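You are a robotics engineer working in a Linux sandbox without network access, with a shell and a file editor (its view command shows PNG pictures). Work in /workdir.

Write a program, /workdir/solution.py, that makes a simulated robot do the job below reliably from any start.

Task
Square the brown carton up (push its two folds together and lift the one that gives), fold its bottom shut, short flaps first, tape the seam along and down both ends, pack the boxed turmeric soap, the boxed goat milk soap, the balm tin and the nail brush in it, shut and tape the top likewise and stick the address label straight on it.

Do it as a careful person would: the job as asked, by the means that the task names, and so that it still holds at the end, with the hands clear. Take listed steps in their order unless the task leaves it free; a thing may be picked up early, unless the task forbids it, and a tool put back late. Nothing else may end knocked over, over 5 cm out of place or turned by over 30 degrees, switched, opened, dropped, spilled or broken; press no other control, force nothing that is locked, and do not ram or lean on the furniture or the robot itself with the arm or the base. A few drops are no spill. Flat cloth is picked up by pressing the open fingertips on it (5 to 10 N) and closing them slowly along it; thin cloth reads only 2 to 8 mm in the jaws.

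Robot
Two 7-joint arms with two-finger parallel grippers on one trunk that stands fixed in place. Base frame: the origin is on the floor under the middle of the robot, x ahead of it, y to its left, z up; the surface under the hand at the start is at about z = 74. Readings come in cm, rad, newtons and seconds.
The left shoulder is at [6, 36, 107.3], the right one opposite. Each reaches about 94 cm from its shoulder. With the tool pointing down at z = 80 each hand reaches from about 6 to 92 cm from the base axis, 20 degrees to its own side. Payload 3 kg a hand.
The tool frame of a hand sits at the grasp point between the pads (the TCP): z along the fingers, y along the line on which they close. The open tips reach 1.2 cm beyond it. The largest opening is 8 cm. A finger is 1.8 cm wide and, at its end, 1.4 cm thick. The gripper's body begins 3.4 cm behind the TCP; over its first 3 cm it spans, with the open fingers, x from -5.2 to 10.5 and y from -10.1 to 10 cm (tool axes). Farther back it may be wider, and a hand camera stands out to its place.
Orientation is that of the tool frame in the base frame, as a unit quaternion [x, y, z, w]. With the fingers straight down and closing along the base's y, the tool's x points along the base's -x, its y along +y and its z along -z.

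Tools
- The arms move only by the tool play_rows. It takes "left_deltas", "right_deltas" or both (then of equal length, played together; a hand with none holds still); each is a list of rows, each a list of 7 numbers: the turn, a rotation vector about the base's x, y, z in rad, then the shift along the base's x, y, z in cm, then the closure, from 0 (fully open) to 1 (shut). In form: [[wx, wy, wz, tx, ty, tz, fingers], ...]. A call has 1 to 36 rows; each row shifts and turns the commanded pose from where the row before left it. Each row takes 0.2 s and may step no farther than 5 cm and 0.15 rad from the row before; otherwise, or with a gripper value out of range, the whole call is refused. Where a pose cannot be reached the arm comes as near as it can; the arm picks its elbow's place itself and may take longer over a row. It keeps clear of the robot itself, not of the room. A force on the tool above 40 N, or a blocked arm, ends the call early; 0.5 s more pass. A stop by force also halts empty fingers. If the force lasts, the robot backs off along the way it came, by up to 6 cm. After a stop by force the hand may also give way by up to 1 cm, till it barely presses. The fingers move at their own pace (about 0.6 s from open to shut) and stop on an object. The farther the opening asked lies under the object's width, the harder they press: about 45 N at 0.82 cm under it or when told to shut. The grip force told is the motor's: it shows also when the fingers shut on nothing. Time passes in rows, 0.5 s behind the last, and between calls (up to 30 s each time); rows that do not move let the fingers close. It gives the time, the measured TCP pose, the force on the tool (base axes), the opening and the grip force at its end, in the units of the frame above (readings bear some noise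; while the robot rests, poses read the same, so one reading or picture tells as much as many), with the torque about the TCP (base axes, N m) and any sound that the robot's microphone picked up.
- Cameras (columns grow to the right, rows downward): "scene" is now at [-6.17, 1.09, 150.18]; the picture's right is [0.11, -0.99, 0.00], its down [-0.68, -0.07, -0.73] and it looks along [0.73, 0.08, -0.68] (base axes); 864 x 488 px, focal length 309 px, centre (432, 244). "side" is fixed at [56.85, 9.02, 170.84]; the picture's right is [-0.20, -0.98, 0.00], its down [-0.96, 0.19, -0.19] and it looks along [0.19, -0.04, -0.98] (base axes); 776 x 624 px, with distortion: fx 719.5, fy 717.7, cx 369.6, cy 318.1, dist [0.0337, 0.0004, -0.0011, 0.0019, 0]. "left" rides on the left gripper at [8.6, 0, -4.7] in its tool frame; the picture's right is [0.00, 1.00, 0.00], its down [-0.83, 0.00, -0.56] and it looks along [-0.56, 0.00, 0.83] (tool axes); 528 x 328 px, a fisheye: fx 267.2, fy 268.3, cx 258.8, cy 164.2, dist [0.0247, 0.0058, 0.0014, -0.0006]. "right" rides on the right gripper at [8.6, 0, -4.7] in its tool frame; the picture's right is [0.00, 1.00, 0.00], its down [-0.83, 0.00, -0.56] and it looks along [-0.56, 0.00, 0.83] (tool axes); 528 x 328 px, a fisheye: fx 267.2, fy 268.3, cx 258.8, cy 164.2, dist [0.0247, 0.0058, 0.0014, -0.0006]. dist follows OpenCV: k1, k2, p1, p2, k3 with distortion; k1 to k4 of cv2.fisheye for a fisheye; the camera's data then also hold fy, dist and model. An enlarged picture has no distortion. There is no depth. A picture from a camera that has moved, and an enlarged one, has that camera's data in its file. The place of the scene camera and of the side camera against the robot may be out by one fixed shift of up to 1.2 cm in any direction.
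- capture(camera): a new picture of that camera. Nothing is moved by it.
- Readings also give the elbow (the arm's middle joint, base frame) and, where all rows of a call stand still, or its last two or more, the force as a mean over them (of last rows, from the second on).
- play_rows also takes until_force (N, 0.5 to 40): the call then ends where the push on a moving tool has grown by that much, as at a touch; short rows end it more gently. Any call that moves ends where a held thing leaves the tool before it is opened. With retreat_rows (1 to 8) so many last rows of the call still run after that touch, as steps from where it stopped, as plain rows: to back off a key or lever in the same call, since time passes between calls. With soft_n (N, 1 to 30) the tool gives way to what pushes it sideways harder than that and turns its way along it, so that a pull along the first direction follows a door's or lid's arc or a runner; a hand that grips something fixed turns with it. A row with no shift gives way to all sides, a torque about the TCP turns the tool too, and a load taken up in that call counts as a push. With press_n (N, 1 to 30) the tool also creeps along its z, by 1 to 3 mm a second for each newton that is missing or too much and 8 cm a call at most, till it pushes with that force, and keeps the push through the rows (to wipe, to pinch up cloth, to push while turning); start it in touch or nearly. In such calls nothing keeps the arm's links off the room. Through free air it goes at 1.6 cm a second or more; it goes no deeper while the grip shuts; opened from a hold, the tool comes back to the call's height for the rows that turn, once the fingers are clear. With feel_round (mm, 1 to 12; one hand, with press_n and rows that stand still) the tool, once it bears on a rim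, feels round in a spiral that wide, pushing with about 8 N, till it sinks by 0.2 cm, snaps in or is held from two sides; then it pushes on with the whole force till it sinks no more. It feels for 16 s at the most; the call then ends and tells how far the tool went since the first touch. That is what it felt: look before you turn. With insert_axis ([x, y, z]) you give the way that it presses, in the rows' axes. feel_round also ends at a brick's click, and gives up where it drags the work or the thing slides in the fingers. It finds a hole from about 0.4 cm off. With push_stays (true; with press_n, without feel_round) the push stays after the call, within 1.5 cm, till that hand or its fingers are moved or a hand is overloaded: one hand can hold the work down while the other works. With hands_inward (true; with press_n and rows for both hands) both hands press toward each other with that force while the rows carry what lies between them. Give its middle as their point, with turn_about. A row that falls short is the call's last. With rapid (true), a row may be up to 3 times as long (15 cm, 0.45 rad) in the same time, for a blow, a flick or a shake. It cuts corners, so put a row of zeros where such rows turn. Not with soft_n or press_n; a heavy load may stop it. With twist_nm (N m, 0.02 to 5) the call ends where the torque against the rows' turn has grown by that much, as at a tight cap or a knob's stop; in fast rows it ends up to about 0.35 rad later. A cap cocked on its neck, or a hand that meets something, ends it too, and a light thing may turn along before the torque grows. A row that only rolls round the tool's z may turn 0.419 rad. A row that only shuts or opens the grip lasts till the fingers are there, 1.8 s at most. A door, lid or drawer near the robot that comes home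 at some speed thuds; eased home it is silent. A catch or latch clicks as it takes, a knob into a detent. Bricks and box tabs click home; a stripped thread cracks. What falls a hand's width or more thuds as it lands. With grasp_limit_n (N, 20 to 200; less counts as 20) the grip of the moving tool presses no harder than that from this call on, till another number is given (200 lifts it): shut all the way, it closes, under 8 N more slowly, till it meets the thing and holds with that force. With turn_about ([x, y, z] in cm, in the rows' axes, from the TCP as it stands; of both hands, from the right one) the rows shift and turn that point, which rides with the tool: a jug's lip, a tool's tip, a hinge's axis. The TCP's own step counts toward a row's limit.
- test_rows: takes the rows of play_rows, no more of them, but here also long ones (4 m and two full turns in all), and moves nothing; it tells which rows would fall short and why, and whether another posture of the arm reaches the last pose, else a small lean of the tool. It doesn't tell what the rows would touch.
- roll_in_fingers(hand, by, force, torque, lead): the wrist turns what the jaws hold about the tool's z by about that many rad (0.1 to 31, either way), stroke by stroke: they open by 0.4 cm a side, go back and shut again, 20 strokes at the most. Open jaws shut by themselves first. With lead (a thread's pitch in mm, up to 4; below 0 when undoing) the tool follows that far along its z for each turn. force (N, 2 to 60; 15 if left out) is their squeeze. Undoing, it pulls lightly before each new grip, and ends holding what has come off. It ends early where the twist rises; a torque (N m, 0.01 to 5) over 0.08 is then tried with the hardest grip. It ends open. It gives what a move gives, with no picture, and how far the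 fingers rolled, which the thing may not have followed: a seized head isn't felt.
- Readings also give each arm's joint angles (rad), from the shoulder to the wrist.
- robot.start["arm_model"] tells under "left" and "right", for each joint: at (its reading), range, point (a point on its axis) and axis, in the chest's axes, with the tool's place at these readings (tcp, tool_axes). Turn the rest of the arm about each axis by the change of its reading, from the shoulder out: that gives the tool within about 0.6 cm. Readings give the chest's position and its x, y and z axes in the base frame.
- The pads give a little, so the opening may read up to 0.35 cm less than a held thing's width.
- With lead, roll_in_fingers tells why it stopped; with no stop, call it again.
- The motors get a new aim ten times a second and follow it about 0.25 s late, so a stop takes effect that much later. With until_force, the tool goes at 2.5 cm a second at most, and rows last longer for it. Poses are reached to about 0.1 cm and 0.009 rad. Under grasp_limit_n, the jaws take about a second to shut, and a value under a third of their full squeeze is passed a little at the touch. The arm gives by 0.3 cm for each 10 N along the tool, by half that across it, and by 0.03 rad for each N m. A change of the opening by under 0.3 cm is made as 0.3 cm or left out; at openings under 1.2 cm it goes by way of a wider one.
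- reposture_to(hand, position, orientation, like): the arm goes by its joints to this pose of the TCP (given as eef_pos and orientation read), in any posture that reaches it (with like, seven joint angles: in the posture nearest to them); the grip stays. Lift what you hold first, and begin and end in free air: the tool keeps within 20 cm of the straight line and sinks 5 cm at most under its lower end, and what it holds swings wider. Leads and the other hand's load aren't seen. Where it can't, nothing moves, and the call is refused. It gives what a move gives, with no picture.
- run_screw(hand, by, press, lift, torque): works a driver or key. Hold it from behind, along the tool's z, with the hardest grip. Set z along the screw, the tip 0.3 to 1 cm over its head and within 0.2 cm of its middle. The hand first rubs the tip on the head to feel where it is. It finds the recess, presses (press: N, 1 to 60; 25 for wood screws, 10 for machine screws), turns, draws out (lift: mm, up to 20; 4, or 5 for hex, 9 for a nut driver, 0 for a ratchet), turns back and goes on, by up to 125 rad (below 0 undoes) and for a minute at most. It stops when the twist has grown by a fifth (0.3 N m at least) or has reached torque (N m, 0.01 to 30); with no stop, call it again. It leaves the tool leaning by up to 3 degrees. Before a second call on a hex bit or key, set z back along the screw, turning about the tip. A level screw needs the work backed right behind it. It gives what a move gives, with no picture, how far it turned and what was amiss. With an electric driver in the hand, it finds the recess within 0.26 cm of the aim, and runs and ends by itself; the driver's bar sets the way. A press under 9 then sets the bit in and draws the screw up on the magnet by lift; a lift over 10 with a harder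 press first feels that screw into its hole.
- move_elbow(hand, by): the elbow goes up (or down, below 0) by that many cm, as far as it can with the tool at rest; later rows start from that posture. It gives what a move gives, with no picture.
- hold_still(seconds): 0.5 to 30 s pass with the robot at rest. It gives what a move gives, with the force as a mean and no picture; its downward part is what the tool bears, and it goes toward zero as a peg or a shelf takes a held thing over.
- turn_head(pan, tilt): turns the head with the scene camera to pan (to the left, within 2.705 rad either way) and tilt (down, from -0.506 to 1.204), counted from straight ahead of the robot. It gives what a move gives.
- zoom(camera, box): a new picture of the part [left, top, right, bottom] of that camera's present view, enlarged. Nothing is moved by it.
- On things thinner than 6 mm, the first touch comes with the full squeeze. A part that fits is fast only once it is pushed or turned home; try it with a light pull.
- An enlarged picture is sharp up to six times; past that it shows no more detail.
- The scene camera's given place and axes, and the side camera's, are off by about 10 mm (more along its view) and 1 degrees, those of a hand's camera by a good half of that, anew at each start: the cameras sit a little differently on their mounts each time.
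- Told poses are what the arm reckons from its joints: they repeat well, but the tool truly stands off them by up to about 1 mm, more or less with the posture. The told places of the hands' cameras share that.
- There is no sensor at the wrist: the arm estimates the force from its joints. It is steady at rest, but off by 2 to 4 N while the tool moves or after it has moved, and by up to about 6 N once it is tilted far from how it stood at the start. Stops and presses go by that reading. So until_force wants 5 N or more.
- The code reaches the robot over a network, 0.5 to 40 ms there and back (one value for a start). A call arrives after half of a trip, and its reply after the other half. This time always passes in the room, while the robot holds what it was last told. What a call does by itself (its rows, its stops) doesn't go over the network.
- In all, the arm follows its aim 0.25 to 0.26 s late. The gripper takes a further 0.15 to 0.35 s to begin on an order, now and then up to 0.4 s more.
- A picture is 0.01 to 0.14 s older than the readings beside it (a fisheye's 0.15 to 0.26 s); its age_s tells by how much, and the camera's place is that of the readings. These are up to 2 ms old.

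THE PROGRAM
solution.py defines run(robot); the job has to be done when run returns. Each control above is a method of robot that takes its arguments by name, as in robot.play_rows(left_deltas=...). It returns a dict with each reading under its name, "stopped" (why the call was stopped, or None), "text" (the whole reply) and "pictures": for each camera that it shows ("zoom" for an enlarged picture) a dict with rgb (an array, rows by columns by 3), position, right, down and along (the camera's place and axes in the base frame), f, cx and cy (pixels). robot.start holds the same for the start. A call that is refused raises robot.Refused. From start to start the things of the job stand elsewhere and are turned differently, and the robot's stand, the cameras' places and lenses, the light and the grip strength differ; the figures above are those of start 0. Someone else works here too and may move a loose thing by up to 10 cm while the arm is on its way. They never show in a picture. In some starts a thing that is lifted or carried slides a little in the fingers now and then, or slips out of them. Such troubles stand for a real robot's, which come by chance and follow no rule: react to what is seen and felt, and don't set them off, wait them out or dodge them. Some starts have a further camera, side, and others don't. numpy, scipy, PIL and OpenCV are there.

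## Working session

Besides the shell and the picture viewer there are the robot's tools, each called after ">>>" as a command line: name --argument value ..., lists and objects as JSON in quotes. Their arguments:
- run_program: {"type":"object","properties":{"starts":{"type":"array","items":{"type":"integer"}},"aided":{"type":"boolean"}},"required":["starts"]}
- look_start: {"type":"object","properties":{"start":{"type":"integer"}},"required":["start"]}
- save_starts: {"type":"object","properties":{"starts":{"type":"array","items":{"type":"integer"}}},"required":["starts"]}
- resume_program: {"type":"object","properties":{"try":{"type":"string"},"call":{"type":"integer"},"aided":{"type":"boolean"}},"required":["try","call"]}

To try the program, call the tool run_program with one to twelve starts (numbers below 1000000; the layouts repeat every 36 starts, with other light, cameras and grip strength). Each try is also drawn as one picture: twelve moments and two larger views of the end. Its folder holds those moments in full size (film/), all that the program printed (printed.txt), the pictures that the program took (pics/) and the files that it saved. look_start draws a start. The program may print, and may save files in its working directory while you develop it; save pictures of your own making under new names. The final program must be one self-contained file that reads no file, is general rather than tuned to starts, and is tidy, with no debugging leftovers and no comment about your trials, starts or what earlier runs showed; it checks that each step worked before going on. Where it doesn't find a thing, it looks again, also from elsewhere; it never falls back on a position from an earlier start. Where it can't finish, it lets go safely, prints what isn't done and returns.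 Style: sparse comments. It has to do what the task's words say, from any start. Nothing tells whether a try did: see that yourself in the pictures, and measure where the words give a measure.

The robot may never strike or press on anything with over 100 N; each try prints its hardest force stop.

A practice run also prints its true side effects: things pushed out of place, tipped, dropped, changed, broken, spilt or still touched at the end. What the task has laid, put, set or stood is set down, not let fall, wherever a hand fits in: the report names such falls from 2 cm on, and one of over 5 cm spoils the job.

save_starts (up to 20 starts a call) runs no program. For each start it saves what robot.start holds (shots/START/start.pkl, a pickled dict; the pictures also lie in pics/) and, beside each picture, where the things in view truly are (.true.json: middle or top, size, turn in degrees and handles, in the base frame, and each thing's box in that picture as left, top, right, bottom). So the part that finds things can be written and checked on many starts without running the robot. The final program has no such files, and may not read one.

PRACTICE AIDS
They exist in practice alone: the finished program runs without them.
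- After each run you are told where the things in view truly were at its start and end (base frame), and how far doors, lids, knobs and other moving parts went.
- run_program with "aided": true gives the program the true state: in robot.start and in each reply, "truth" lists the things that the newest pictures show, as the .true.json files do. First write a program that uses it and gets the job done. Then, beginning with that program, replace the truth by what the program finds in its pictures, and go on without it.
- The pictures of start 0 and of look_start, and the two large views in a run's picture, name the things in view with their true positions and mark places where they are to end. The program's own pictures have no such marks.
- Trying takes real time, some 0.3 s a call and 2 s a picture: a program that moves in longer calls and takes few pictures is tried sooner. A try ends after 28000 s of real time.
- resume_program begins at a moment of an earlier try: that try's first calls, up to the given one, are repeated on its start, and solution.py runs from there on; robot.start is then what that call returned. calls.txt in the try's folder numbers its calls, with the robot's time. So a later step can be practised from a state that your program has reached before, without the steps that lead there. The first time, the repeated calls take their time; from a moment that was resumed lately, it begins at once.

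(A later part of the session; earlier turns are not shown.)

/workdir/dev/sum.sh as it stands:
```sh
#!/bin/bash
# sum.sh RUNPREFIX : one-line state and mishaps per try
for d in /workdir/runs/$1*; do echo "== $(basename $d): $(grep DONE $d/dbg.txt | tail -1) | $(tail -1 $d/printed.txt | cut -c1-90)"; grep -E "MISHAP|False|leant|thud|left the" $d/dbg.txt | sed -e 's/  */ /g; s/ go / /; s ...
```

>>> run_program --starts '[40,41,42,43,45,46,47,48,49,50]' --aided true

```text
start 40: the program ran to its end; ended at 536 s after 349 calls; force stops 3, the hardest at 45 N; side effects: none; picture: runs/072_start40/film.png
truly, at the start (base frame, cm): brown carton middle [71.7, 3.8, 74.2], turned -102.0 degrees; boxed turmeric soap middle [63.0, 23.6, 75.8], turned -87.0 degrees; brown carton inside top [67.6, 4.7, 81.8], turned -102.0 degrees; boxed goat milk soap middle [62.9, 35.6, 75.8], turned -82.0 degrees; balm tin middle [73.0, 23.2, 75.8], turned -89.0 degrees; nail brush middle [73.3, 35.2, 75.9], turned -95.0 degrees; address label middle [85.6, 22.8, 81.5], turned -84.0 degrees; goods mat middle [68.1, 29.6, 74.2], turned -89.0 degrees; brown carton back bottom flap middle [60.1, -9.0, 75.1], turned to 0.0 degrees (shut 90.0, open 0.0); brown carton right bottom flap middle [59.7, -12.5, 74.4], turned to -0.0 degrees (shut 90.0, open 0.0); brown carton left bottom flap middle [64.4, 9.0, 74.8], turned to 0.0 degrees (shut 90.0, open 0.0); brown carton front bottom flap middle [63.3, 5.7, 74.2], turned to 0.0 degrees (shut 90.0, open 0.0); brown carton back wall middle [68.5, -10.8, 75.1], turned to 178.0 degrees (shut 90.0, open 0.0); brown carton left wall middle [72.5, 7.3, 74.8], turned to 2.0 degrees (shut 90.0, open 0.0)
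truly, at the end (base frame, cm): brown carton middle [68.8, 3.7, 86.4], turned 164.0 degrees; boxed turmeric soap middle [63.0, 23.6, 75.8], turned -87.0 degrees; brown carton inside top [66.6, -3.7, 90.6], turned 164.0 degrees; boxed goat milk soap middle [62.9, 35.6, 75.8], turned -82.0 degrees; balm tin middle [73.0, 23.2, 75.8], turned -89.0 degrees; nail brush middle [73.3, 35.2, 75.9], turned -95.0 degrees; address label middle [86.5, 23.8, 81.5], turned -92.0 degrees; brown carton left bottom flap middle [73.6, -5.7, 90.8], turned to 90.7 degrees (shut 90.0, open 0.0); brown carton right bottom flap middle [59.5, -1.6, 90.8], turned to 90.5 degrees (shut 90.0, open 0.0); brown carton left wall middle [77.3, -6.8, 86.4], turned to 89.4 degrees (shut 90.0, open 0.0); brown carton right wall middle [55.8, -0.5, 86.4], turned to 89.4 degrees (shut 90.0, open 0.0); brown carton front bottom flap middle [67.7, 0.0, 91.2], turned to 90.3 degrees (shut 90.0, open 0.0); brown carton back bottom flap middle [65.4, -7.4, 91.2], turned to 90.3 degrees (shut 90.0, open 0.0); brown carton back wall middle [64.3, -11.0, 86.4], turned to 90.6 degrees (shut 90.0, open 0.0); brown carton left top flap middle [77.2, -6.8, 78.2], turned to 0.3 degrees (shut 90.0, open 0.0); brown carton right top flap middle [55.8, -0.5, 78.2], turned to 0.2 degrees (shut 90.0, open 0.0)
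truly, parts that move: brown carton back bottom flap turns from 90 (shut) to 0 (open) degrees: 0 at the start, -1.9 to 90.3 on the way, 90.3 at the end; brown carton right bottom flap turns from 90 (shut) to 0 (open) degrees: -0 at the start, -0.6 to 154.2 on the way, 90.5 at the end; brown carton left bottom flap turns from 90 (shut) to 0 (open) degrees: 0 at the start, 0 to 156.9 on the way, 90.7 at the end; brown carton front bottom flap turns from 90 (shut) to 0 (open) degrees: 0 at the start, 0 to 90.4 on the way, 90.3 at the end; brown carton back wall turns from 90 (shut) to 0 (open) degrees: 178 at the start, 45.4 to 178 on the way, 90.6 at the end; brown carton left wall turns from 90 (shut) to 0 (open) degrees: 2 at the start, 2 to 134.6 on the way, 89.4 at the end; brown carton back top flap turns from 90 (shut) to 0 (open) degrees: 0 at the start, -0.4 to 1.5 on the way, -0.3 at the end; brown carton left top flap turns from 90 (shut) to 0 (open) degrees: 0 at the start, 0 to 0.3 on the way, 0.3 at the end
[349] Stopped: a hand met something in its way. Not done: spread the top flaps; pack the goods; fold the top's short flaps; fold the top's long flaps; tape the top; stick the label on; check the label.

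start 41: the program ran to its end; ended at 898 s after 549 calls; force stops 0; side effects: none; picture: runs/072_start41/film.png
truly, at the start (base frame, cm): brown carton middle [71.4, -0.4, 74.2], turned -107.0 degrees; boxed turmeric soap middle [64.3, 23.4, 75.8], turned -85.0 degrees; brown carton inside top [67.3, 0.9, 81.8], turned -107.0 degrees; boxed goat milk soap middle [63.8, 35.4, 75.8], turned -80.0 degrees; balm tin middle [74.3, 23.4, 75.8], turned -88.0 degrees; nail brush middle [74.2, 35.4, 75.9], turned -94.0 degrees; address label middle [86.0, 21.9, 81.5], turned -82.0 degrees; brown carton back bottom flap middle [58.8, -12.2, 75.1], turned to 0.0 degrees (shut 90.0, open 0.0); brown carton right bottom flap middle [58.1, -15.7, 74.4], turned to -0.0 degrees (shut 90.0, open 0.0); brown carton front bottom flap middle [63.1, 2.1, 74.2], turned to 0.0 degrees (shut 90.0, open 0.0); brown carton left bottom flap middle [64.5, 5.4, 74.8], turned to 0.0 degrees (shut 90.0, open 0.0); brown carton back wall middle [67.0, -14.7, 75.1], turned to 178.0 degrees (shut 90.0, open 0.0); brown carton left wall middle [72.4, 3.0, 74.8], turned to 2.0 degrees (shut 90.0, open 0.0); goods mat middle [69.2, 29.7, 74.2], turned -88.0 degrees; brown carton back top flap middle [75.3, -17.2, 75.1], turned to 0.0 degrees (shut 90.0, open 0.0); brown carton front top flap middle [79.6, -2.8, 74.2], turned to 0.0 degrees (shut 90.0, open 0.0)
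truly, at the end (base frame, cm): brown carton middle [67.8, 2.9, 79.0], turned -21.0 degrees; boxed turmeric soap middle [63.9, -7.0, 75.6], turned -111.0 degrees; brown carton inside top [65.0, -4.3, 74.8], turned -21.0 degrees; boxed goat milk soap middle [63.8, -7.5, 78.2], turned -111.0 degrees; balm tin middle [66.5, -0.3, 75.6], turned -18.0 degrees; nail brush middle [64.4, -5.8, 81.0], turned 69.0 degrees; address label middle [66.1, -0.8, 84.0], turned -110.0 degrees; brown carton back top flap middle [63.8, -8.0, 83.8], turned to 90.4 degrees (shut 90.0, open 0.0); brown carton front top flap middle [66.4, -0.7, 83.8], turned to 90.5 degrees (shut 90.0, open 0.0); brown carton right top flap middle [72.0, -7.0, 83.2], turned to 92.6 degrees (shut 90.0, open 0.0); brown carton left top flap middle [58.2, -1.6, 83.1], turned to 94.3 degrees (shut 90.0, open 0.0); brown carton back wall middle [62.4, -11.5, 79.0], turned to 90.9 degrees (shut 90.0, open 0.0); brown carton right wall middle [75.5, -8.4, 79.0], turned to 89.1 degrees (shut 90.0, open 0.0); brown carton left wall middle [54.7, -0.3, 79.0], turned to 89.1 degrees (shut 90.0, open 0.0); brown carton back bottom flap middle [63.8, -8.0, 74.2], turned to 90.0 degrees (shut 90.0, open 0.0); brown carton front bottom flap middle [66.4, -0.7, 74.2], turned to 90.0 degrees (shut 90.0, open 0.0)
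truly, parts that move: brown carton back bottom flap turns from 90 (shut) to 0 (open) degrees: 0 at the start, -1.9 to 90.4 on the way, 90 at the end; brown carton right bottom flap turns from 90 (shut) to 0 (open) degrees: -0 at the start, -0.1 to 158.4 on the way, 90 at the end; brown carton front bottom flap turns from 90 (shut) to 0 (open) degrees: 0 at the start, 0 to 90.5 on the way, 90 at the end; brown carton left bottom flap turns from 90 (shut) to 0 (open) degrees: 0 at the start, 0 to 155.5 on the way, 89.7 at the end; brown carton back wall turns from 90 (shut) to 0 (open) degrees: 178 at the start, 45.3 to 178 on the way, 90.9 at the end; brown carton left wall turns from 90 (shut) to 0 (open) degrees: 2 at the start, 2 to 134.7 on the way, 89.1 at the end; brown carton back top flap turns from 90 (shut) to 0 (open) degrees: 0 at the start, -95.9 to 90.4 on the way, 90.4 at the end; brown carton front top flap turns from 90 (shut) to 0 (open) degrees: 0 at the start, -96.6 to 90.5 on the way, 90.5 at the end
[549] The carton is packed, taped and labelled.

start 42: the program ran to its end; ended at 884 s after 539 calls; force stops 0; side effects: none; picture: runs/072_start42/film.png
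truly, at the start (base frame, cm): brown carton middle [74.9, 1.2, 74.2], turned -106.0 degrees; boxed turmeric soap middle [61.3, 24.8, 75.8], turned -90.0 degrees; brown carton inside top [70.9, 2.4, 81.8], turned -106.0 degrees; boxed goat milk soap middle [61.9, 36.8, 75.8], turned -85.0 degrees; balm tin middle [71.3, 23.8, 75.8], turned -93.0 degrees; nail brush middle [72.3, 35.8, 75.9], turned -99.0 degrees; address label middle [87.1, 24.7, 81.5], turned -96.0 degrees; goods mat middle [66.8, 30.5, 74.2], turned -93.0 degrees; brown carton back bottom flap middle [62.4, -10.7, 75.1], turned to 0.0 degrees (shut 90.0, open 0.0); brown carton right bottom flap middle [61.8, -14.2, 74.4], turned to -0.0 degrees (shut 90.0, open 0.0); brown carton back wall middle [70.7, -13.2, 75.1], turned to 178.0 degrees (shut 90.0, open 0.0); brown carton front bottom flap middle [66.6, 3.7, 74.2], turned to 0.0 degrees (shut 90.0, open 0.0); brown carton left bottom flap middle [68.0, 6.9, 74.8], turned to 0.0 degrees (shut 90.0, open 0.0); brown carton back top flap middle [78.9, -15.6, 75.1], turned to 0.0 degrees (shut 90.0, open 0.0); brown carton left wall middle [75.9, 4.6, 74.8], turned to 2.0 degrees (shut 90.0, open 0.0); label feeder middle [89.7, 24.4, 77.7], turned -96.0 degrees
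truly, at the end (base frame, cm): brown carton middle [67.1, 2.4, 79.0], turned -17.0 degrees; boxed turmeric soap middle [64.3, -7.7, 75.6], turned 73.0 degrees; brown carton inside top [64.9, -4.9, 74.8], turned -17.0 degrees; boxed goat milk soap middle [64.0, -8.3, 78.2], turned -107.0 degrees; balm tin middle [66.3, -1.5, 76.8], turned -20.0 degrees; nail brush middle [64.2, -7.4, 81.0], turned 73.0 degrees; address label middle [65.5, -1.6, 84.0], turned -105.0 degrees; brown carton back top flap middle [64.0, -8.7, 83.8], turned to 90.4 degrees (shut 90.0, open 0.0); brown carton front top flap middle [66.0, -1.2, 83.8], turned to 90.5 degrees (shut 90.0, open 0.0); brown carton right top flap middle [72.0, -7.1, 83.3], turned to 92.2 degrees (shut 90.0, open 0.0); brown carton left top flap middle [57.9, -2.8, 83.2], turned to 93.2 degrees (shut 90.0, open 0.0); brown carton back wall middle [62.9, -12.3, 79.0], turned to 90.8 degrees (shut 90.0, open 0.0); brown carton left wall middle [54.3, -1.7, 79.0], turned to 89.2 degrees (shut 90.0, open 0.0); brown carton right wall middle [75.7, -8.2, 79.0], turned to 89.2 degrees (shut 90.0, open 0.0); brown carton back bottom flap middle [64.0, -8.7, 74.2], turned to 90.0 degrees (shut 90.0, open 0.0); brown carton front bottom flap middle [66.0, -1.2, 74.2], turned to 90.0 degrees (shut 90.0, open 0.0)
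truly, parts that move: brown carton back bottom flap turns from 90 (shut) to 0 (open) degrees: 0 at the start, -1.9 to 90.4 on the way, 90 at the end; brown carton right bottom flap turns from 90 (shut) to 0 (open) degrees: -0 at the start, -0.4 to 155.6 on the way, 89.9 at the end; brown carton back wall turns from 90 (shut) to 0 (open) degrees: 178 at the start, 45.2 to 178 on the way, 90.8 at the end; brown carton front bottom flap turns from 90 (shut) to 0 (open) degrees: 0 at the start, 0 to 90.5 on the way, 90 at the end; brown carton left bottom flap turns from 90 (shut) to 0 (open) degrees: 0 at the start, 0 to 157.9 on the way, 89.7 at the end; brown carton back top flap turns from 90 (shut) to 0 (open) degrees: 0 at the start, -94.1 to 90.5 on the way, 90.4 at the end; brown carton left wall turns from 90 (shut) to 0 (open) degrees: 2 at the start, 2 to 134.8 on the way, 89.2 at the end; brown carton front top flap turns from 90 (shut) to 0 (open) degrees: 0 at the start, -95.6 to 90.5 on the way, 90.5 at the end
[539] The carton is packed, taped and labelled.

start 43: the program ran to its end; ended at 892 s after 544 calls; force stops 0; side effects: none; picture: runs/072_start43/film.png
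truly, at the start (base frame, cm): brown carton middle [68.8, -0.1, 74.2], turned -81.0 degrees; boxed turmeric soap middle [62.3, 24.5, 75.8], turned -90.0 degrees; brown carton inside top [64.7, -0.7, 81.8], turned -81.0 degrees; boxed goat milk soap middle [62.9, 36.5, 75.8], turned -86.0 degrees; balm tin middle [72.2, 23.5, 75.8], turned -93.0 degrees; nail brush middle [73.3, 35.5, 75.9], turned -99.0 degrees; address label middle [84.9, 23.3, 81.5], turned -97.0 degrees; goods mat middle [67.8, 30.2, 74.2], turned -93.0 degrees; brown carton left bottom flap middle [60.2, 2.2, 74.8], turned to 0.0 degrees (shut 90.0, open 0.0); brown carton front bottom flap middle [60.3, -1.4, 74.2], turned to 0.0 degrees (shut 90.0, open 0.0); brown carton back bottom flap middle [62.6, -16.2, 75.1], turned to 0.0 degrees (shut 90.0, open 0.0); brown carton right bottom flap middle [63.5, -19.6, 74.4], turned to -0.0 degrees (shut 90.0, open 0.0); brown carton left wall middle [68.3, 3.4, 74.8], turned to 2.0 degrees (shut 90.0, open 0.0); brown carton back wall middle [71.1, -14.9, 75.1], turned to 178.0 degrees (shut 90.0, open 0.0)
truly, at the end (base frame, cm): brown carton middle [67.3, 2.9, 79.0], turned -15.0 degrees; boxed turmeric soap middle [64.6, -7.6, 75.7], turned -105.0 degrees; brown carton inside top [65.3, -4.5, 74.8], turned -15.0 degrees; boxed goat milk soap middle [64.6, -7.9, 78.3], turned -105.0 degrees; balm tin middle [66.5, -0.6, 75.7], turned -23.0 degrees; nail brush middle [64.9, -6.6, 81.0], turned -105.0 degrees; address label middle [65.8, -1.1, 84.0], turned -105.0 degrees; brown carton back top flap middle [64.5, -8.3, 83.8], turned to 90.3 degrees (shut 90.0, open 0.0); brown carton front top flap middle [66.3, -0.7, 83.8], turned to 90.4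 degrees (shut 90.0, open 0.0); brown carton right top flap middle [72.5, -6.4, 83.3], turned to 91.4 degrees (shut 90.0, open 0.0); brown carton left top flap middle [58.3, -2.6, 83.2], turned to 93.0 degrees (shut 90.0, open 0.0); brown carton back wall middle [63.6, -12.0, 79.0], turned to 90.8 degrees (shut 90.0, open 0.0); brown carton left wall middle [54.6, -1.7, 79.0], turned to 89.2 degrees (shut 90.0, open 0.0); brown carton right wall middle [76.2, -7.4, 79.0], turned to 89.2 degrees (shut 90.0, open 0.0); brown carton back bottom flap middle [64.5, -8.3, 74.2], turned to 90.1 degrees (shut 90.0, open 0.0); brown carton front bottom flap middle [66.3, -0.7, 74.2], turned to 90.1 degrees (shut 90.0, open 0.0)
truly, parts that move: brown carton left bottom flap turns from 90 (shut) to 0 (open) degrees: 0 at the start, 0 to 160.6 on the way, 91.3 at the end; brown carton front bottom flap turns from 90 (shut) to 0 (open) degrees: 0 at the start, 0 to 90.5 on the way, 90.1 at the end; brown carton back bottom flap turns from 90 (shut) to 0 (open) degrees: 0 at the start, -1.9 to 90.6 on the way, 90.1 at the end; brown carton right bottom flap turns from 90 (shut) to 0 (open) degrees: -0 at the start, -0.4 to 157.5 on the way, 89.8 at the end; brown carton left wall turns from 90 (shut) to 0 (open) degrees: 2 at the start, 2 to 135 on the way, 89.2 at the end; brown carton back wall turns from 90 (shut) to 0 (open) degrees: 178 at the start, 45 to 178 on the way, 90.8 at the end; brown carton back top flap turns from 90 (shut) to 0 (open) degrees: 0 at the start, -97.7 to 90.4 on the way, 90.3 at the end; brown carton left top flap turns from 90 (shut) to 0 (open) degrees: 0 at the start, -14.8 to 158.5 on the way, 93 at the end
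[544] The carton is packed, taped and labelled.

start 45: the program ran to its end; ended at 506 s after 315 calls; force stops 0; side effects: none; picture: runs/072_start45/film.png
truly, at the start (base frame, cm): brown carton middle [72.2, 2.6, 74.2], turned -93.0 degrees; boxed turmeric soap middle [62.4, 22.2, 75.8], turned -84.0 degrees; brown carton inside top [67.9, 2.8, 81.8], turned -93.0 degrees; boxed goat milk soap middle [61.6, 34.2, 75.8], turned -79.0 degrees; balm tin middle [72.4, 22.4, 75.8], turned -86.0 degrees; nail brush middle [72.0, 34.4, 75.9], turned -92.0 degrees; address label middle [85.9, 26.1, 81.5], turned -126.0 degrees; brown carton back bottom flap middle [62.7, -12.0, 75.1], turned to 0.0 degrees (shut 90.0, open 0.0); brown carton right bottom flap middle [62.9, -15.5, 74.4], turned to -0.0 degrees (shut 90.0, open 0.0); brown carton back wall middle [71.4, -12.4, 75.1], turned to 178.0 degrees (shut 90.0, open 0.0); brown carton front bottom flap middle [63.5, 3.0, 74.2], turned to 0.0 degrees (shut 90.0, open 0.0); brown carton back top flap middle [80.0, -12.9, 75.1], turned to 0.0 degrees (shut 90.0, open 0.0); goods mat middle [67.2, 28.5, 74.2], turned -86.0 degrees; brown carton left bottom flap middle [64.1, 6.5, 74.8], turned to 0.0 degrees (shut 90.0, open 0.0); brown carton left wall middle [72.3, 6.1, 74.8], turned to 2.0 degrees (shut 90.0, open 0.0); red tape gun middle [72.2, -37.4, 77.4], turned 10.0 degrees
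truly, at the end (base frame, cm): brown carton middle [68.3, 3.7, 79.0], turned -18.0 degrees; boxed turmeric soap middle [62.4, 22.2, 75.8], turned -84.0 degrees; brown carton inside top [65.9, -3.6, 74.8], turned -18.0 degrees; boxed goat milk soap middle [61.6, 34.2, 75.8], turned -79.0 degrees; balm tin middle [72.4, 22.4, 75.8], turned -86.0 degrees; nail brush middle [72.0, 34.4, 75.9], turned -92.0 degrees; address label middle [86.0, 26.1, 81.5], turned -126.0 degrees; brown carton front top flap middle [68.2, 3.6, 87.6], turned to 1.1 degrees (shut 90.0, open 0.0); brown carton back top flap middle [63.9, -11.0, 87.6], turned to 0.8 degrees (shut 90.0, open 0.0); brown carton left top flap middle [55.4, -0.3, 87.2], turned to 0.1 degrees (shut 90.0, open 0.0); brown carton right top flap middle [76.7, -7.1, 87.2], turned to 0.0 degrees (shut 90.0, open 0.0); brown carton back wall middle [63.9, -11.0, 79.0], turned to 91.3 degrees (shut 90.0, open 0.0); brown carton left wall middle [55.4, -0.3, 79.0], turned to 88.7 degrees (shut 90.0, open 0.0); brown carton right wall middle [76.7, -7.1, 79.0], turned to 88.7 degrees (shut 90.0, open 0.0); brown carton front bottom flap middle [67.1, 0.0, 74.2], turned to 90.3 degrees (shut 90.0, open 0.0); brown carton back bottom flap middle [65.0, -7.4, 74.2], turned to 90.2 degrees (shut 90.0, open 0.0)
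truly, parts that move: brown carton back bottom flap turns from 90 (shut) to 0 (open) degrees: 0 at the start, -1.9 to 90.4 on the way, 90.2 at the end; brown carton right bottom flap turns from 90 (shut) to 0 (open) degrees: -0 at the start, -0.3 to 158 on the way, 90 at the end; brown carton back wall turns from 90 (shut) to 0 (open) degrees: 178 at the start, 45 to 178 on the way, 91.3 at the end; brown carton front bottom flap turns from 90 (shut) to 0 (open) degrees: 0 at the start, 0 to 90.5 on the way, 90.3 at the end; brown carton back top flap turns from 90 (shut) to 0 (open) degrees: 0 at the start, -0.2 to 1.5 on the way, 0.8 at the end; brown carton left bottom flap turns from 90 (shut) to 0 (open) degrees: 0 at the start, 0 to 157.8 on the way, 90 at the end; brown carton left wall turns from 90 (shut) to 0 (open) degrees: 2 at the start, 2 to 135 on the way, 88.7 at the end; brown carton left top flap turns from 90 (shut) to 0 (open) degrees: 0 at the start, 0 to 0.1 on the way, 0.1 at the end
[315] Stopped: a hand met something in its way. Not done: turn the carton over; spread the top flaps; pack the goods; fold the top's short flaps; fold the top's long flaps; tape the top; stick the label on; check the label.

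start 46: the program ran to its end; ended at 874 s after 548 calls; force stops 0; side effects: none; picture: runs/072_start46/film.png
truly, at the start (base frame, cm): brown carton middle [71.3, 2.2, 74.2], turned -85.0 degrees; boxed turmeric soap middle [61.9, 25.7, 75.8], turned -99.0 degrees; brown carton inside top [67.1, 1.8, 81.8], turned -85.0 degrees; boxed goat milk soap middle [64.2, 37.5, 75.8], turned -94.0 degrees; balm tin middle [71.6, 23.3, 75.8], turned -101.0 degrees; nail brush middle [74.3, 35.0, 75.9], turned -107.0 degrees; address label middle [87.0, 22.5, 81.5], turned -85.0 degrees; goods mat middle [68.2, 30.6, 74.2], turned -101.0 degrees; brown carton front bottom flap middle [62.7, 1.5, 74.2], turned to 0.0 degrees (shut 90.0, open 0.0); brown carton left bottom flap middle [62.8, 5.0, 74.8], turned to 0.0 degrees (shut 90.0, open 0.0); brown carton back bottom flap middle [64.0, -13.5, 75.1], turned to 0.0 degrees (shut 90.0, open 0.0); brown carton left wall middle [71.0, 5.7, 74.8], turned to 2.0 degrees (shut 90.0, open 0.0)
truly, at the end (base frame, cm): brown carton middle [67.9, 2.7, 79.0], turned -19.0 degrees; boxed turmeric soap middle [64.4, -7.3, 75.7], turned -108.0 degrees; brown carton inside top [65.4, -4.5, 74.8], turned -19.0 degrees; boxed goat milk soap middle [64.3, -7.9, 78.2], turned -109.0 degrees; balm tin middle [66.8, -0.9, 75.6], turned -29.0 degrees; nail brush middle [65.0, -6.6, 81.0], turned -109.0 degrees; address label middle [66.0, -1.0, 84.0], turned -108.0 degrees; brown carton back top flap middle [64.2, -8.2, 83.8], turned to 90.4 degrees (shut 90.0, open 0.0); brown carton front top flap middle [66.7, -0.9, 83.8], turned to 90.4 degrees (shut 90.0, open 0.0); brown carton right top flap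 middle [72.4, -6.9, 83.3], turned to 91.9 degrees (shut 90.0, open 0.0); brown carton left top flap middle [58.4, -2.2, 83.3], turned to 91.6 degrees (shut 90.0, open 0.0); brown carton back wall middle [63.0, -11.8, 79.0], turned to 90.1 degrees (shut 90.0, open 0.0); brown carton right wall middle [76.0, -8.1, 79.0], turned to 89.9 degrees (shut 90.0, open 0.0); brown carton left wall middle [54.8, -1.0, 79.0], turned to 89.9 degrees (shut 90.0, open 0.0); brown carton back bottom flap middle [64.2, -8.2, 74.2], turned to 90.0 degrees (shut 90.0, open 0.0); brown carton front bottom flap middle [66.7, -0.9, 74.2], turned to 90.0 degrees (shut 90.0, open 0.0)
truly, parts that move: brown carton front bottom flap turns from 90 (shut) to 0 (open) degrees: 0 at the start, 0 to 90.5 on the way, 90 at the end; brown carton left bottom flap turns from 90 (shut) to 0 (open) degrees: 0 at the start, 0 to 156 on the way, 89.7 at the end; brown carton back bottom flap turns from 90 (shut) to 0 (open) degrees: 0 at the start, -1.9 to 90.4 on the way, 90 at the end; brown carton left wall turns from 90 (shut) to 0 (open) degrees: 2 at the start, 2 to 134.9 on the way, 89.9 at the end; brown carton back wall turns from 90 (shut) to 0 (open) degrees: 178 at the start, 45.1 to 178 on the way, 90.1 at the end; brown carton back top flap turns from 90 (shut) to 0 (open) degrees: 0 at the start, -96.8 to 90.4 on the way, 90.4 at the end; brown carton left top flap turns from 90 (shut) to 0 (open) degrees: 0 at the start, -14.9 to 154.3 on the way, 91.6 at the end; brown carton right wall turns from 90 (shut) to 0 (open) degrees: 2 at the start, 2 to 89.9 on the way, 89.9 at the end
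[548] The carton is packed, taped and labelled.

start 47: the program ran to its end; ended at 326 s after 223 calls; force stops 0; side effects: none; picture: runs/072_start47/film.png
truly, at the start (base frame, cm): brown carton middle [67.6, 0.5, 74.2], turned -97.0 degrees; boxed turmeric soap middle [60.8, 23.6, 75.8], turned -82.0 degrees; brown carton inside top [63.4, 0.9, 81.8], turned -97.0 degrees; boxed goat milk soap middle [59.7, 35.5, 75.8], turned -77.0 degrees; balm tin middle [70.8, 24.0, 75.8], turned -85.0 degrees; nail brush middle [70.1, 36.0, 75.9], turned -91.0 degrees; address label middle [85.4, 24.4, 81.5], turned -97.0 degrees; goods mat middle [65.4, 30.0, 74.2], turned -85.0 degrees; brown carton back bottom flap middle [57.3, -13.5, 75.1], turned to 0.0 degrees (shut 90.0, open 0.0); brown carton front bottom flap middle [59.0, 1.4, 74.2], turned to 0.0 degrees (shut 90.0, open 0.0); brown carton left bottom flap middle [59.8, 4.9, 74.8], turned to 0.0 degrees (shut 90.0, open 0.0); brown carton back wall middle [65.9, -14.4, 75.1], turned to 178.0 degrees (shut 90.0, open 0.0); brown carton left wall middle [68.0, 3.9, 74.8], turned to 2.0 degrees (shut 90.0, open 0.0)
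truly, at the end (base frame, cm): brown carton middle [66.3, 4.2, 86.4], turned 163.0 degrees; boxed turmeric soap middle [60.8, 23.6, 75.8], turned -82.0 degrees; brown carton inside top [64.0, -3.1, 90.6], turned 163.0 degrees; boxed goat milk soap middle [59.7, 35.5, 75.8], turned -77.0 degrees; balm tin middle [70.8, 24.0, 75.8], turned -85.0 degrees; nail brush middle [70.1, 36.0, 75.9], turned -91.0 degrees; address label middle [85.4, 24.4, 81.5], turned -97.0 degrees; brown carton front bottom flap middle [65.4, 1.3, 93.5], turned to 52.7 degrees (shut 90.0, open 0.0); brown carton back bottom flap middle [62.4, -7.5, 93.5], turned to 52.7 degrees (shut 90.0, open 0.0); brown carton left bottom flap middle [70.9, -5.2, 90.7], turned to 91.2 degrees (shut 90.0, open 0.0); brown carton right bottom flap middle [56.8, -0.9, 90.8], turned to 91.0 degrees (shut 90.0, open 0.0); brown carton left wall middle [74.6, -6.4, 86.4], turned to 89.1 degrees (shut 90.0, open 0.0); brown carton right wall middle [53.2, 0.2, 86.4], turned to 89.1 degrees (shut 90.0, open 0.0); brown carton back wall middle [61.5, -10.4, 86.4], turned to 90.9 degrees (shut 90.0, open 0.0); brown carton front top flap middle [66.3, 4.2, 77.8], turned to 0.7 degrees (shut 90.0, open 0.0); tape mat middle [74.2, -36.4, 74.2], turned -92.0 degrees
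truly, parts that move: brown carton back bottom flap turns from 90 (shut) to 0 (open) degrees: 0 at the start, -1.9 to 89.9 on the way, 52.7 at the end; brown carton front bottom flap turns from 90 (shut) to 0 (open) degrees: 0 at the start, 0 to 90.4 on the way, 52.7 at the end; brown carton left bottom flap turns from 90 (shut) to 0 (open) degrees: 0 at the start, 0 to 155.3 on the way, 91.2 at the end; brown carton back wall turns from 90 (shut) to 0 (open) degrees: 178 at the start, 45 to 178 on the way, 90.9 at the end; brown carton left wall turns from 90 (shut) to 0 (open) degrees: 2 at the start, 2 to 135 on the way, 89.1 at the end; brown carton back top flap turns from 90 (shut) to 0 (open) degrees: 0 at the start, -0.7 to 1.3 on the way, 0.8 at the end; brown carton left top flap turns from 90 (shut) to 0 (open) degrees: 0 at the start, -0.5 to 0 on the way, -0.4 at the end; brown carton right top flap turns from 90 (shut) to 0 (open) degrees: -0 at the start, -0 to -0 on the way, -0 at the end
[223] Stopped: the tape gun cannot be seen. Not done: tape the bottom; turn the carton over; spread the top flaps; pack the goods; fold the top's short flaps; fold the top's long flaps; tape the top; stick the label on; check the label.

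start 48: the program ran to its end; ended at 486 s after 305 calls; force stops 3, the hardest at 40 N; side effects: none; picture: runs/072_start48/film.png
truly, at the start (base frame, cm): boxed turmeric soap middle [62.6, 22.8, 75.8], turned -91.0 degrees; brown carton inside top [67.7, 3.2, 81.8], turned -94.0 degrees; boxed goat milk soap middle [63.3, 34.8, 75.8], turned -86.0 degrees; balm tin middle [72.6, 21.7, 75.8], turned -93.0 degrees; nail brush middle [73.6, 33.7, 75.9], turned -99.0 degrees; address label middle [84.9, 21.1, 81.5], turned -102.0 degrees; brown carton back bottom flap middle [62.3, -11.4, 75.1], turned to 0.0 degrees (shut 90.0, open 0.0); brown carton right bottom flap middle [62.4, -15.0, 74.4], turned to -0.0 degrees (shut 90.0, open 0.0); brown carton front bottom flap middle [63.3, 3.5, 74.2], turned to 0.0 degrees (shut 90.0, open 0.0); brown carton back wall middle [70.9, -12.0, 75.1], turned to 178.0 degrees (shut 90.0, open 0.0); brown carton left bottom flap middle [63.9, 7.0, 74.8], turned to 0.0 degrees (shut 90.0, open 0.0); brown carton left wall middle [72.2, 6.4, 74.8], turned to 2.0 degrees (shut 90.0, open 0.0); brown carton back top flap middle [79.5, -12.6, 75.1], turned to 0.0 degrees (shut 90.0, open 0.0); goods mat middle [68.1, 28.5, 74.2], turned -93.0 degrees; brown carton front top flap middle [80.5, 2.3, 74.2], turned to 0.0 degrees (shut 90.0, open 0.0); brown carton left top flap middle [80.4, 5.9, 74.8], turned to 0.0 degrees (shut 90.0, open 0.0)
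truly, at the end (base frame, cm): brown carton middle [68.6, 3.1, 86.4], turned 162.0 degrees; boxed turmeric soap middle [62.6, 22.8, 75.8], turned -91.0 degrees; brown carton inside top [66.3, -4.2, 90.6], turned 162.0 degrees; boxed goat milk soap middle [63.3, 34.8, 75.8], turned -86.0 degrees; balm tin middle [72.6, 21.7, 75.8], turned -93.0 degrees; nail brush middle [73.6, 33.7, 75.9], turned -99.0 degrees; address label middle [86.0, 22.3, 81.5], turned -106.0 degrees; brown carton left bottom flap middle [73.2, -6.4, 90.7], turned to 91.4 degrees (shut 90.0, open 0.0); brown carton right bottom flap middle [59.2, -1.9, 90.7], turned to 91.3 degrees (shut 90.0, open 0.0); brown carton left wall middle [76.9, -7.6, 86.4], turned to 89.5 degrees (shut 90.0, open 0.0); brown carton right wall middle [55.6, -0.7, 86.4], turned to 89.5 degrees (shut 90.0, open 0.0); brown carton front bottom flap middle [67.5, -0.5, 91.2], turned to 90.4 degrees (shut 90.0, open 0.0); brown carton back bottom flap middle [65.0, -7.8, 91.2], turned to 90.4 degrees (shut 90.0, open 0.0); brown carton back wall middle [63.8, -11.5, 86.4], turned to 90.5 degrees (shut 90.0, open 0.0); brown carton left top flap middle [76.8, -7.6, 78.2], turned to 0.2 degrees (shut 90.0, open 0.0); brown carton right top flap middle [55.6, -0.7, 78.2], turned to 0.0 degrees (shut 90.0, open 0.0)
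truly, parts that move: brown carton back bottom flap turns from 90 (shut) to 0 (open) degrees: 0 at the start, -1.9 to 90.5 on the way, 90.4 at the end; brown carton right bottom flap turns from 90 (shut) to 0 (open) degrees: -0 at the start, -0.5 to 157.8 on the way, 91.3 at the end; brown carton front bottom flap turns from 90 (shut) to 0 (open) degrees: 0 at the start, 0 to 90.5 on the way, 90.4 at the end; brown carton back wall turns from 90 (shut) to 0 (open) degrees: 178 at the start, 45.1 to 178 on the way, 90.5 at the end; brown carton left bottom flap turns from 90 (shut) to 0 (open) degrees: 0 at the start, 0 to 157.2 on the way, 91.4 at the end; brown carton left wall turns from 90 (shut) to 0 (open) degrees: 2 at the start, 2 to 134.9 on the way, 89.5 at the end; brown carton back top flap turns from 90 (shut) to 0 (open) degrees: 0 at the start, -0.8 to 1.8 on the way, 0.6 at the end; brown carton front top flap turns from 90 (shut) to 0 (open) degrees: 0 at the start, 0 to 1.9 on the way, 1.1 at the end
[305] Stopped: a hand met something in its way. Not done: spread the top flaps; pack the goods; fold the top's short flaps; fold the top's long flaps; tape the top; stick the label on; check the label.

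start 49: the program ran to its end; ended at 906 s after 548 calls; force stops 0; side effects: none; picture: runs/072_start49/film.png
truly, at the start (base frame, cm): brown carton middle [69.5, -0.2, 74.2], turned -71.0 degrees; boxed turmeric soap middle [59.8, 21.7, 75.8], turned -87.0 degrees; brown carton inside top [65.5, -1.5, 81.8], turned -71.0 degrees; boxed goat milk soap middle [59.6, 33.7, 75.8], turned -82.0 degrees; balm tin middle [69.8, 21.3, 75.8], turned -90.0 degrees; nail brush middle [70.1, 33.3, 75.9], turned -96.0 degrees; address label middle [88.0, 23.1, 81.5], turned -71.0 degrees; brown carton back bottom flap middle [66.2, -17.1, 75.1], turned to 0.0 degrees (shut 90.0, open 0.0); brown carton front bottom flap middle [61.4, -3.0, 74.2], turned to 0.0 degrees (shut 90.0, open 0.0); brown carton left bottom flap middle [60.6, 0.5, 74.8], turned to 0.0 degrees (shut 90.0, open 0.0); brown carton back wall middle [74.4, -14.4, 75.1], turned to 178.0 degrees (shut 90.0, open 0.0); brown carton left wall middle [68.4, 3.2, 74.8], turned to 2.0 degrees (shut 90.0, open 0.0); goods mat middle [64.9, 27.8, 74.2], turned -90.0 degrees; brown carton back top flap middle [82.5, -11.6, 75.1], turned to 0.0 degrees (shut 90.0, open 0.0); red tape gun middle [75.1, -38.0, 77.4], turned 21.0 degrees; brown carton front top flap middle [77.7, 2.6, 74.2], turned to 0.0 degrees (shut 90.0, open 0.0)
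truly, at the end (base frame, cm): brown carton middle [68.6, 1.4, 79.0], turned -18.0 degrees; boxed turmeric soap middle [65.5, -8.8, 75.6], turned 72.0 degrees; brown carton inside top [66.3, -5.9, 74.8], turned -18.0 degrees; boxed goat milk soap middle [65.2, -9.2, 78.2], turned -108.0 degrees; balm tin middle [67.5, -2.3, 75.6], turned -45.0 degrees; nail brush middle [65.4, -8.2, 81.0], turned 72.0 degrees; address label middle [67.1, -2.3, 84.0], turned -107.0 degrees; brown carton back top flap middle [65.3, -9.6, 83.8], turned to 90.4 degrees (shut 90.0, open 0.0); brown carton front top flap middle [67.5, -2.2, 83.8], turned to 90.6 degrees (shut 90.0, open 0.0); brown carton right top flap middle [73.4, -8.3, 83.2], turned to 93.1 degrees (shut 90.0, open 0.0); brown carton left top flap middle [59.4, -3.6, 83.1], turned to 95.4 degrees (shut 90.0, open 0.0); brown carton back wall middle [64.1, -13.3, 79.0], turned to 91.0 degrees (shut 90.0, open 0.0); brown carton right wall middle [77.0, -9.4, 79.0], turned to 89.0 degrees (shut 90.0, open 0.0); brown carton left wall middle [55.7, -2.5, 79.0], turned to 89.0 degrees (shut 90.0, open 0.0); brown carton back bottom flap middle [65.3, -9.6, 74.2], turned to 90.0 degrees (shut 90.0, open 0.0); brown carton front bottom flap middle [67.5, -2.2, 74.2], turned to 90.0 degrees (shut 90.0, open 0.0)
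truly, parts that move: brown carton back bottom flap turns from 90 (shut) to 0 (open) degrees: 0 at the start, -1.9 to 90.4 on the way, 90 at the end; brown carton front bottom flap turns from 90 (shut) to 0 (open) degrees: 0 at the start, 0 to 90.5 on the way, 90 at the end; brown carton left bottom flap turns from 90 (shut) to 0 (open) degrees: 0 at the start, 0 to 158.3 on the way, 89.9 at the end; brown carton back wall turns from 90 (shut) to 0 (open) degrees: 178 at the start, 45 to 178 on the way, 91 at the end; brown carton left wall turns from 90 (shut) to 0 (open) degrees: 2 at the start, 2 to 135 on the way, 89 at the end; brown carton back top flap turns from 90 (shut) to 0 (open) degrees: 0 at the start, -95.3 to 90.5 on the way, 90.4 at the end; brown carton front top flap turns from 90 (shut) to 0 (open) degrees: 0 at the start, -97.6 to 90.6 on the way, 90.6 at the end; brown carton left top flap turns from 90 (shut) to 0 (open) degrees: 0 at the start, -16.5 to 162.2 on the way, 95.4 at the end
[548] The carton is packed, taped and labelled.

start 50: the program ran to its end; ended at 904 s after 556 calls; force stops 0; side effects: none; picture: runs/072_start50/film.png
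truly, at the start (base frame, cm): brown carton middle [67.8, 3.6, 74.2], turned -92.0 degrees; boxed turmeric soap middle [62.0, 23.9, 75.8], turned -90.0 degrees; brown carton inside top [63.6, 3.7, 81.8], turned -92.0 degrees; boxed goat milk soap middle [62.5, 35.9, 75.8], turned -85.0 degrees; balm tin middle [71.9, 22.9, 75.8], turned -93.0 degrees; nail brush middle [72.9, 34.9, 75.9], turned -99.0 degrees; address label middle [85.3, 23.3, 81.5], turned -112.0 degrees; brown carton back bottom flap middle [58.7, -11.1, 75.1], turned to 0.0 degrees (shut 90.0, open 0.0); brown carton right bottom flap middle [59.0, -14.6, 74.4], turned to -0.0 degrees (shut 90.0, open 0.0); brown carton back wall middle [67.3, -11.4, 75.1], turned to 178.0 degrees (shut 90.0, open 0.0); goods mat middle [67.4, 29.6, 74.2], turned -93.0 degrees; brown carton front bottom flap middle [59.2, 3.9, 74.2], turned to 0.0 degrees (shut 90.0, open 0.0); brown carton left bottom flap middle [59.7, 7.4, 74.8], turned to 0.0 degrees (shut 90.0, open 0.0); brown carton back top flap middle [76.0, -11.7, 75.1], turned to 0.0 degrees (shut 90.0, open 0.0); brown carton left wall middle [67.9, 7.1, 74.8], turned to 2.0 degrees (shut 90.0, open 0.0); brown carton front top flap middle [76.4, 3.3, 74.2], turned to 0.0 degrees (shut 90.0, open 0.0)
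truly, at the end (base frame, cm): brown carton middle [67.1, 2.9, 79.0], turned -15.0 degrees; boxed turmeric soap middle [64.5, -7.5, 75.6], turned 74.0 degrees; brown carton inside top [65.1, -4.5, 74.8], turned -15.0 degrees; boxed goat milk soap middle [64.2, -7.9, 78.2], turned -105.0 degrees; balm tin middle [66.2, -0.6, 75.6], turned -18.0 degrees; nail brush middle [64.6, -6.5, 81.0], turned 75.0 degrees; address label middle [65.7, -1.0, 84.0], turned -105.0 degrees; brown carton back top flap middle [64.3, -8.3, 83.8], turned to 90.3 degrees (shut 90.0, open 0.0); brown carton front top flap middle [66.1, -0.8, 83.8], turned to 90.4 degrees (shut 90.0, open 0.0); brown carton left top flap middle [58.1, -2.6, 83.3], turned to 91.3 degrees (shut 90.0, open 0.0); brown carton right top flap middle [72.3, -6.5, 83.3], turned to 91.8 degrees (shut 90.0, open 0.0); brown carton back wall middle [63.2, -12.0, 79.0], turned to 90.8 degrees (shut 90.0, open 0.0); brown carton left wall middle [54.4, -1.6, 79.0], turned to 89.2 degrees (shut 90.0, open 0.0); brown carton right wall middle [76.0, -7.5, 79.0], turned to 89.2 degrees (shut 90.0, open 0.0); brown carton back bottom flap middle [64.3, -8.3, 74.2], turned to 90.0 degrees (shut 90.0, open 0.0); brown carton front bottom flap middle [66.1, -0.8, 74.2], turned to 90.0 degrees (shut 90.0, open 0.0)
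truly, parts that move: brown carton back bottom flap turns from 90 (shut) to 0 (open) degrees: 0 at the start, -1.9 to 90.4 on the way, 90 at the end; brown carton right bottom flap turns from 90 (shut) to 0 (open) degrees: -0 at the start, -0.2 to 155.2 on the way, 89.9 at the end; brown carton back wall turns from 90 (shut) to 0 (open) degrees: 178 at the start, 45.2 to 178 on the way, 90.8 at the end; brown carton front bottom flap turns from 90 (shut) to 0 (open) degrees: 0 at the start, 0 to 90.4 on the way, 90 at the end; brown carton left bottom flap turns from 90 (shut) to 0 (open) degrees: 0 at the start, 0 to 159.3 on the way, 90.5 at the end; brown carton back top flap turns from 90 (shut) to 0 (open) degrees: 0 at the start, -95.9 to 90.4 on the way, 90.3 at the end; brown carton left wall turns from 90 (shut) to 0 (open) degrees: 2 at the start, 2 to 134.8 on the way, 89.2 at the end; brown carton front top flap turns from 90 (shut) to 0 (open) degrees: 0 at the start, -95.1 to 90.4 on the way, 90.4 at the end
[556] The carton is packed, taped and labelled.
```

```bash
cd /workdir && ls && wc -l src/*.py && dev/sum.sh 072 200 6
```

```text
dev
pics
runs
shots
solution.py
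src
start0
   76 src/a_base.py
  216 src/b_vision.py
  125 src/c_robot.py
  190 src/d_models.py
  383 src/e_job.py
  314 src/f_job.py
 1304 total
== 072_start40: [315] DONE turn_over 489.5 | [349] Stopped: a hand met something in its way. Not done: spread the top flaps; pack the g
[273] turn_over:987 t421.6 l [68.41 5.24 82.47] F[ 2 3 -2] w3.62 e34 r [ 63.23 -12.72 80.72] F[-3 -6 1] w3.6 >> the left wrist leant on something, up to 51 N hardest press of base, trunk or arm so far
[273] MISHAP a hand met something in its way ['turn_over:987', 'go:355', 'play2:1335'] stopped in row 5 (left hand): the arm was blocked (hand on something outside); the commanded pose is now the meas
[318] MISHAP a hand met something in its way ['spread_flaps:939', 'go:355', 'play2:1335'] stopped in row 6 (right hand): the force on the tool passed its limit at 40 N 
[331] MISHAP a hand met something in its way ['spread_flaps:939', 'go:355', 'play2:1335'] stopped in row 6 (right hand): the force on the tool passed its limit at 45 N 
[343] MISHAP a hand met something in its way ['spread_flaps:938', 'go:355', 'play2:1335'] stopped in row 3 (left hand): the force on the tool passed its limit at 40 N 
== 072_start41: [549] DONE check_label 898.4 | [549] The carton is packed, taped and labelled.
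[242] turn_over:987 t386.5 l [68.77 5.83 80.94] F[ 1 1 -1] w3.61 e34 r [ 62.21 -13.95 81.05] F[ 5 2 -3] w3.61 >> the left wrist leant on something, up to 25 N
[243] turn_over:988 t389.0 l [71.19 12.64 96.2 ] F[0 2 0] w3.61 e35 r [ 60.51 -20.8 96.33] F[3 3 1] w3.61 >> the left wrist leant on something, up to 27 N
== 072_start42: [539] DONE check_label 884.1 | [539] The carton is packed, taped and labelled.
== 072_start43: [544] DONE check_label 891.5 | [544] The carton is packed, taped and labelled.
== 072_start45: [219] DONE tape 342.9 | [315] Stopped: a hand met something in its way. Not done: turn the carton over; spread the
[239] turn_over:987 t379.2 l [68.08 5.1 82.52] F[-1 -1 2] w3.63 e35 r [ 63.17 -12.78 81.13] F[-2 -3 0] w3.63 >> the left wrist leant on something, up to 48 N hardest press of base, trunk or arm so far
[239] MISHAP a hand met something in its way ['turn_over:987', 'go:355', 'play2:1335'] stopped in row 5 (left hand): the arm was blocked (hand on something outside); the commanded pose is now the meas
[274] turn_over:987 t437.0 l [68.56 5.07 83.13] F[-2 0 2] w3.63 e33 r [ 62.68 -12.49 81.43] F[-3 -4 1] w3.63 >> the left wrist leant on something, up to 47 N hardest press of base, trunk or arm so far
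[274] MISHAP a hand met something in its way ['turn_over:987', 'go:355', 'play2:1335'] stopped in row 4 (left hand): the arm was blocked (hand on something outside); the commanded pose is now the meas
[308] turn_over:987 t494.0 l [68.31 5.03 82.75] F[0 0 0] w3.63 e34 r [ 63.19 -12.75 81.16] F[-2 -2 0] w3.63 >> the left wrist leant on something, up to 47 N hardest press of base, trunk or arm so far:
[308] MISHAP a hand met something in its way ['turn_over:987', 'go:355', 'play2:1335'] stopped in row 5 (left hand): the arm was blocked (hand on something outside); the commanded pose is now the meas
== 072_start46: [548] DONE check_label 873.6 | [548] The carton is packed, taped and labelled.
== 072_start47: [148] DONE fold_long_flaps 220.2 | [223] Stopped: the tape gun cannot be seen. Not done: tape the bottom; turn the carton ove
[169] lay_strip:1090 t260.5 r [ 83.71 -9.63 106.04] F[0 0 1] w0.0 M[ 0. 0.3 -0.4] >> heard: thud stopped in row 18 (right hand): the held thing left the tool; the commanded pose is now the measured on
[180] MISHAP the tape gun does not meet the wall ['tape:1122', 'lay_strip:1092', 'meet_wall:1065'] None
[201] MISHAP the tape gun cannot be seen ['tape:1121', 'fetch_gun:1039', 'take_gun:1025'] None
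[219] MISHAP the tape gun cannot be seen ['tape:1121', 'fetch_gun:1039', 'take_gun:1025'] None
== 072_start48: [273] DONE turn_over 442.9 | [305] Stopped: a hand met something in its way. Not done: spread the top flaps; pack the g
[231] turn_over:987 t374.1 l [67.86 5.23 81.87] F[ 0 1 -7] w3.6 e34 r [ 62.77 -12.56 80.84] F[-1 0 0] w3.6 >> the left wrist leant on something, up to 45 N hardest press of base, trunk or arm so far: 
[231] MISHAP a hand met something in its way ['turn_over:987', 'go:355', 'play2:1335'] stopped in row 6 (left hand): the arm was blocked (hand on something outside); the commanded pose is now the meas
[275] MISHAP a hand met something in its way ['spread_flaps:938', 'go:355', 'play2:1335'] stopped in row 3 (left hand): the force on the tool passed its limit at 40 N 
[287] MISHAP a hand met something in its way ['spread_flaps:938', 'go:355', 'play2:1335'] stopped in row 3 (right hand): the force on the tool passed its limit at 40 N 
[299] MISHAP a hand met something in its way ['spread_flaps:938', 'go:355', 'play2:1335'] stopped in row 3 (left hand): the force on the tool passed its limit at 40 N 
== 072_start49: [548] DONE check_label 906.4 | [548] The carton is packed, taped and labelled.
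== 072_start50: [556] DONE check_label 904.2 | [556] The carton is packed, taped and labelled.
```

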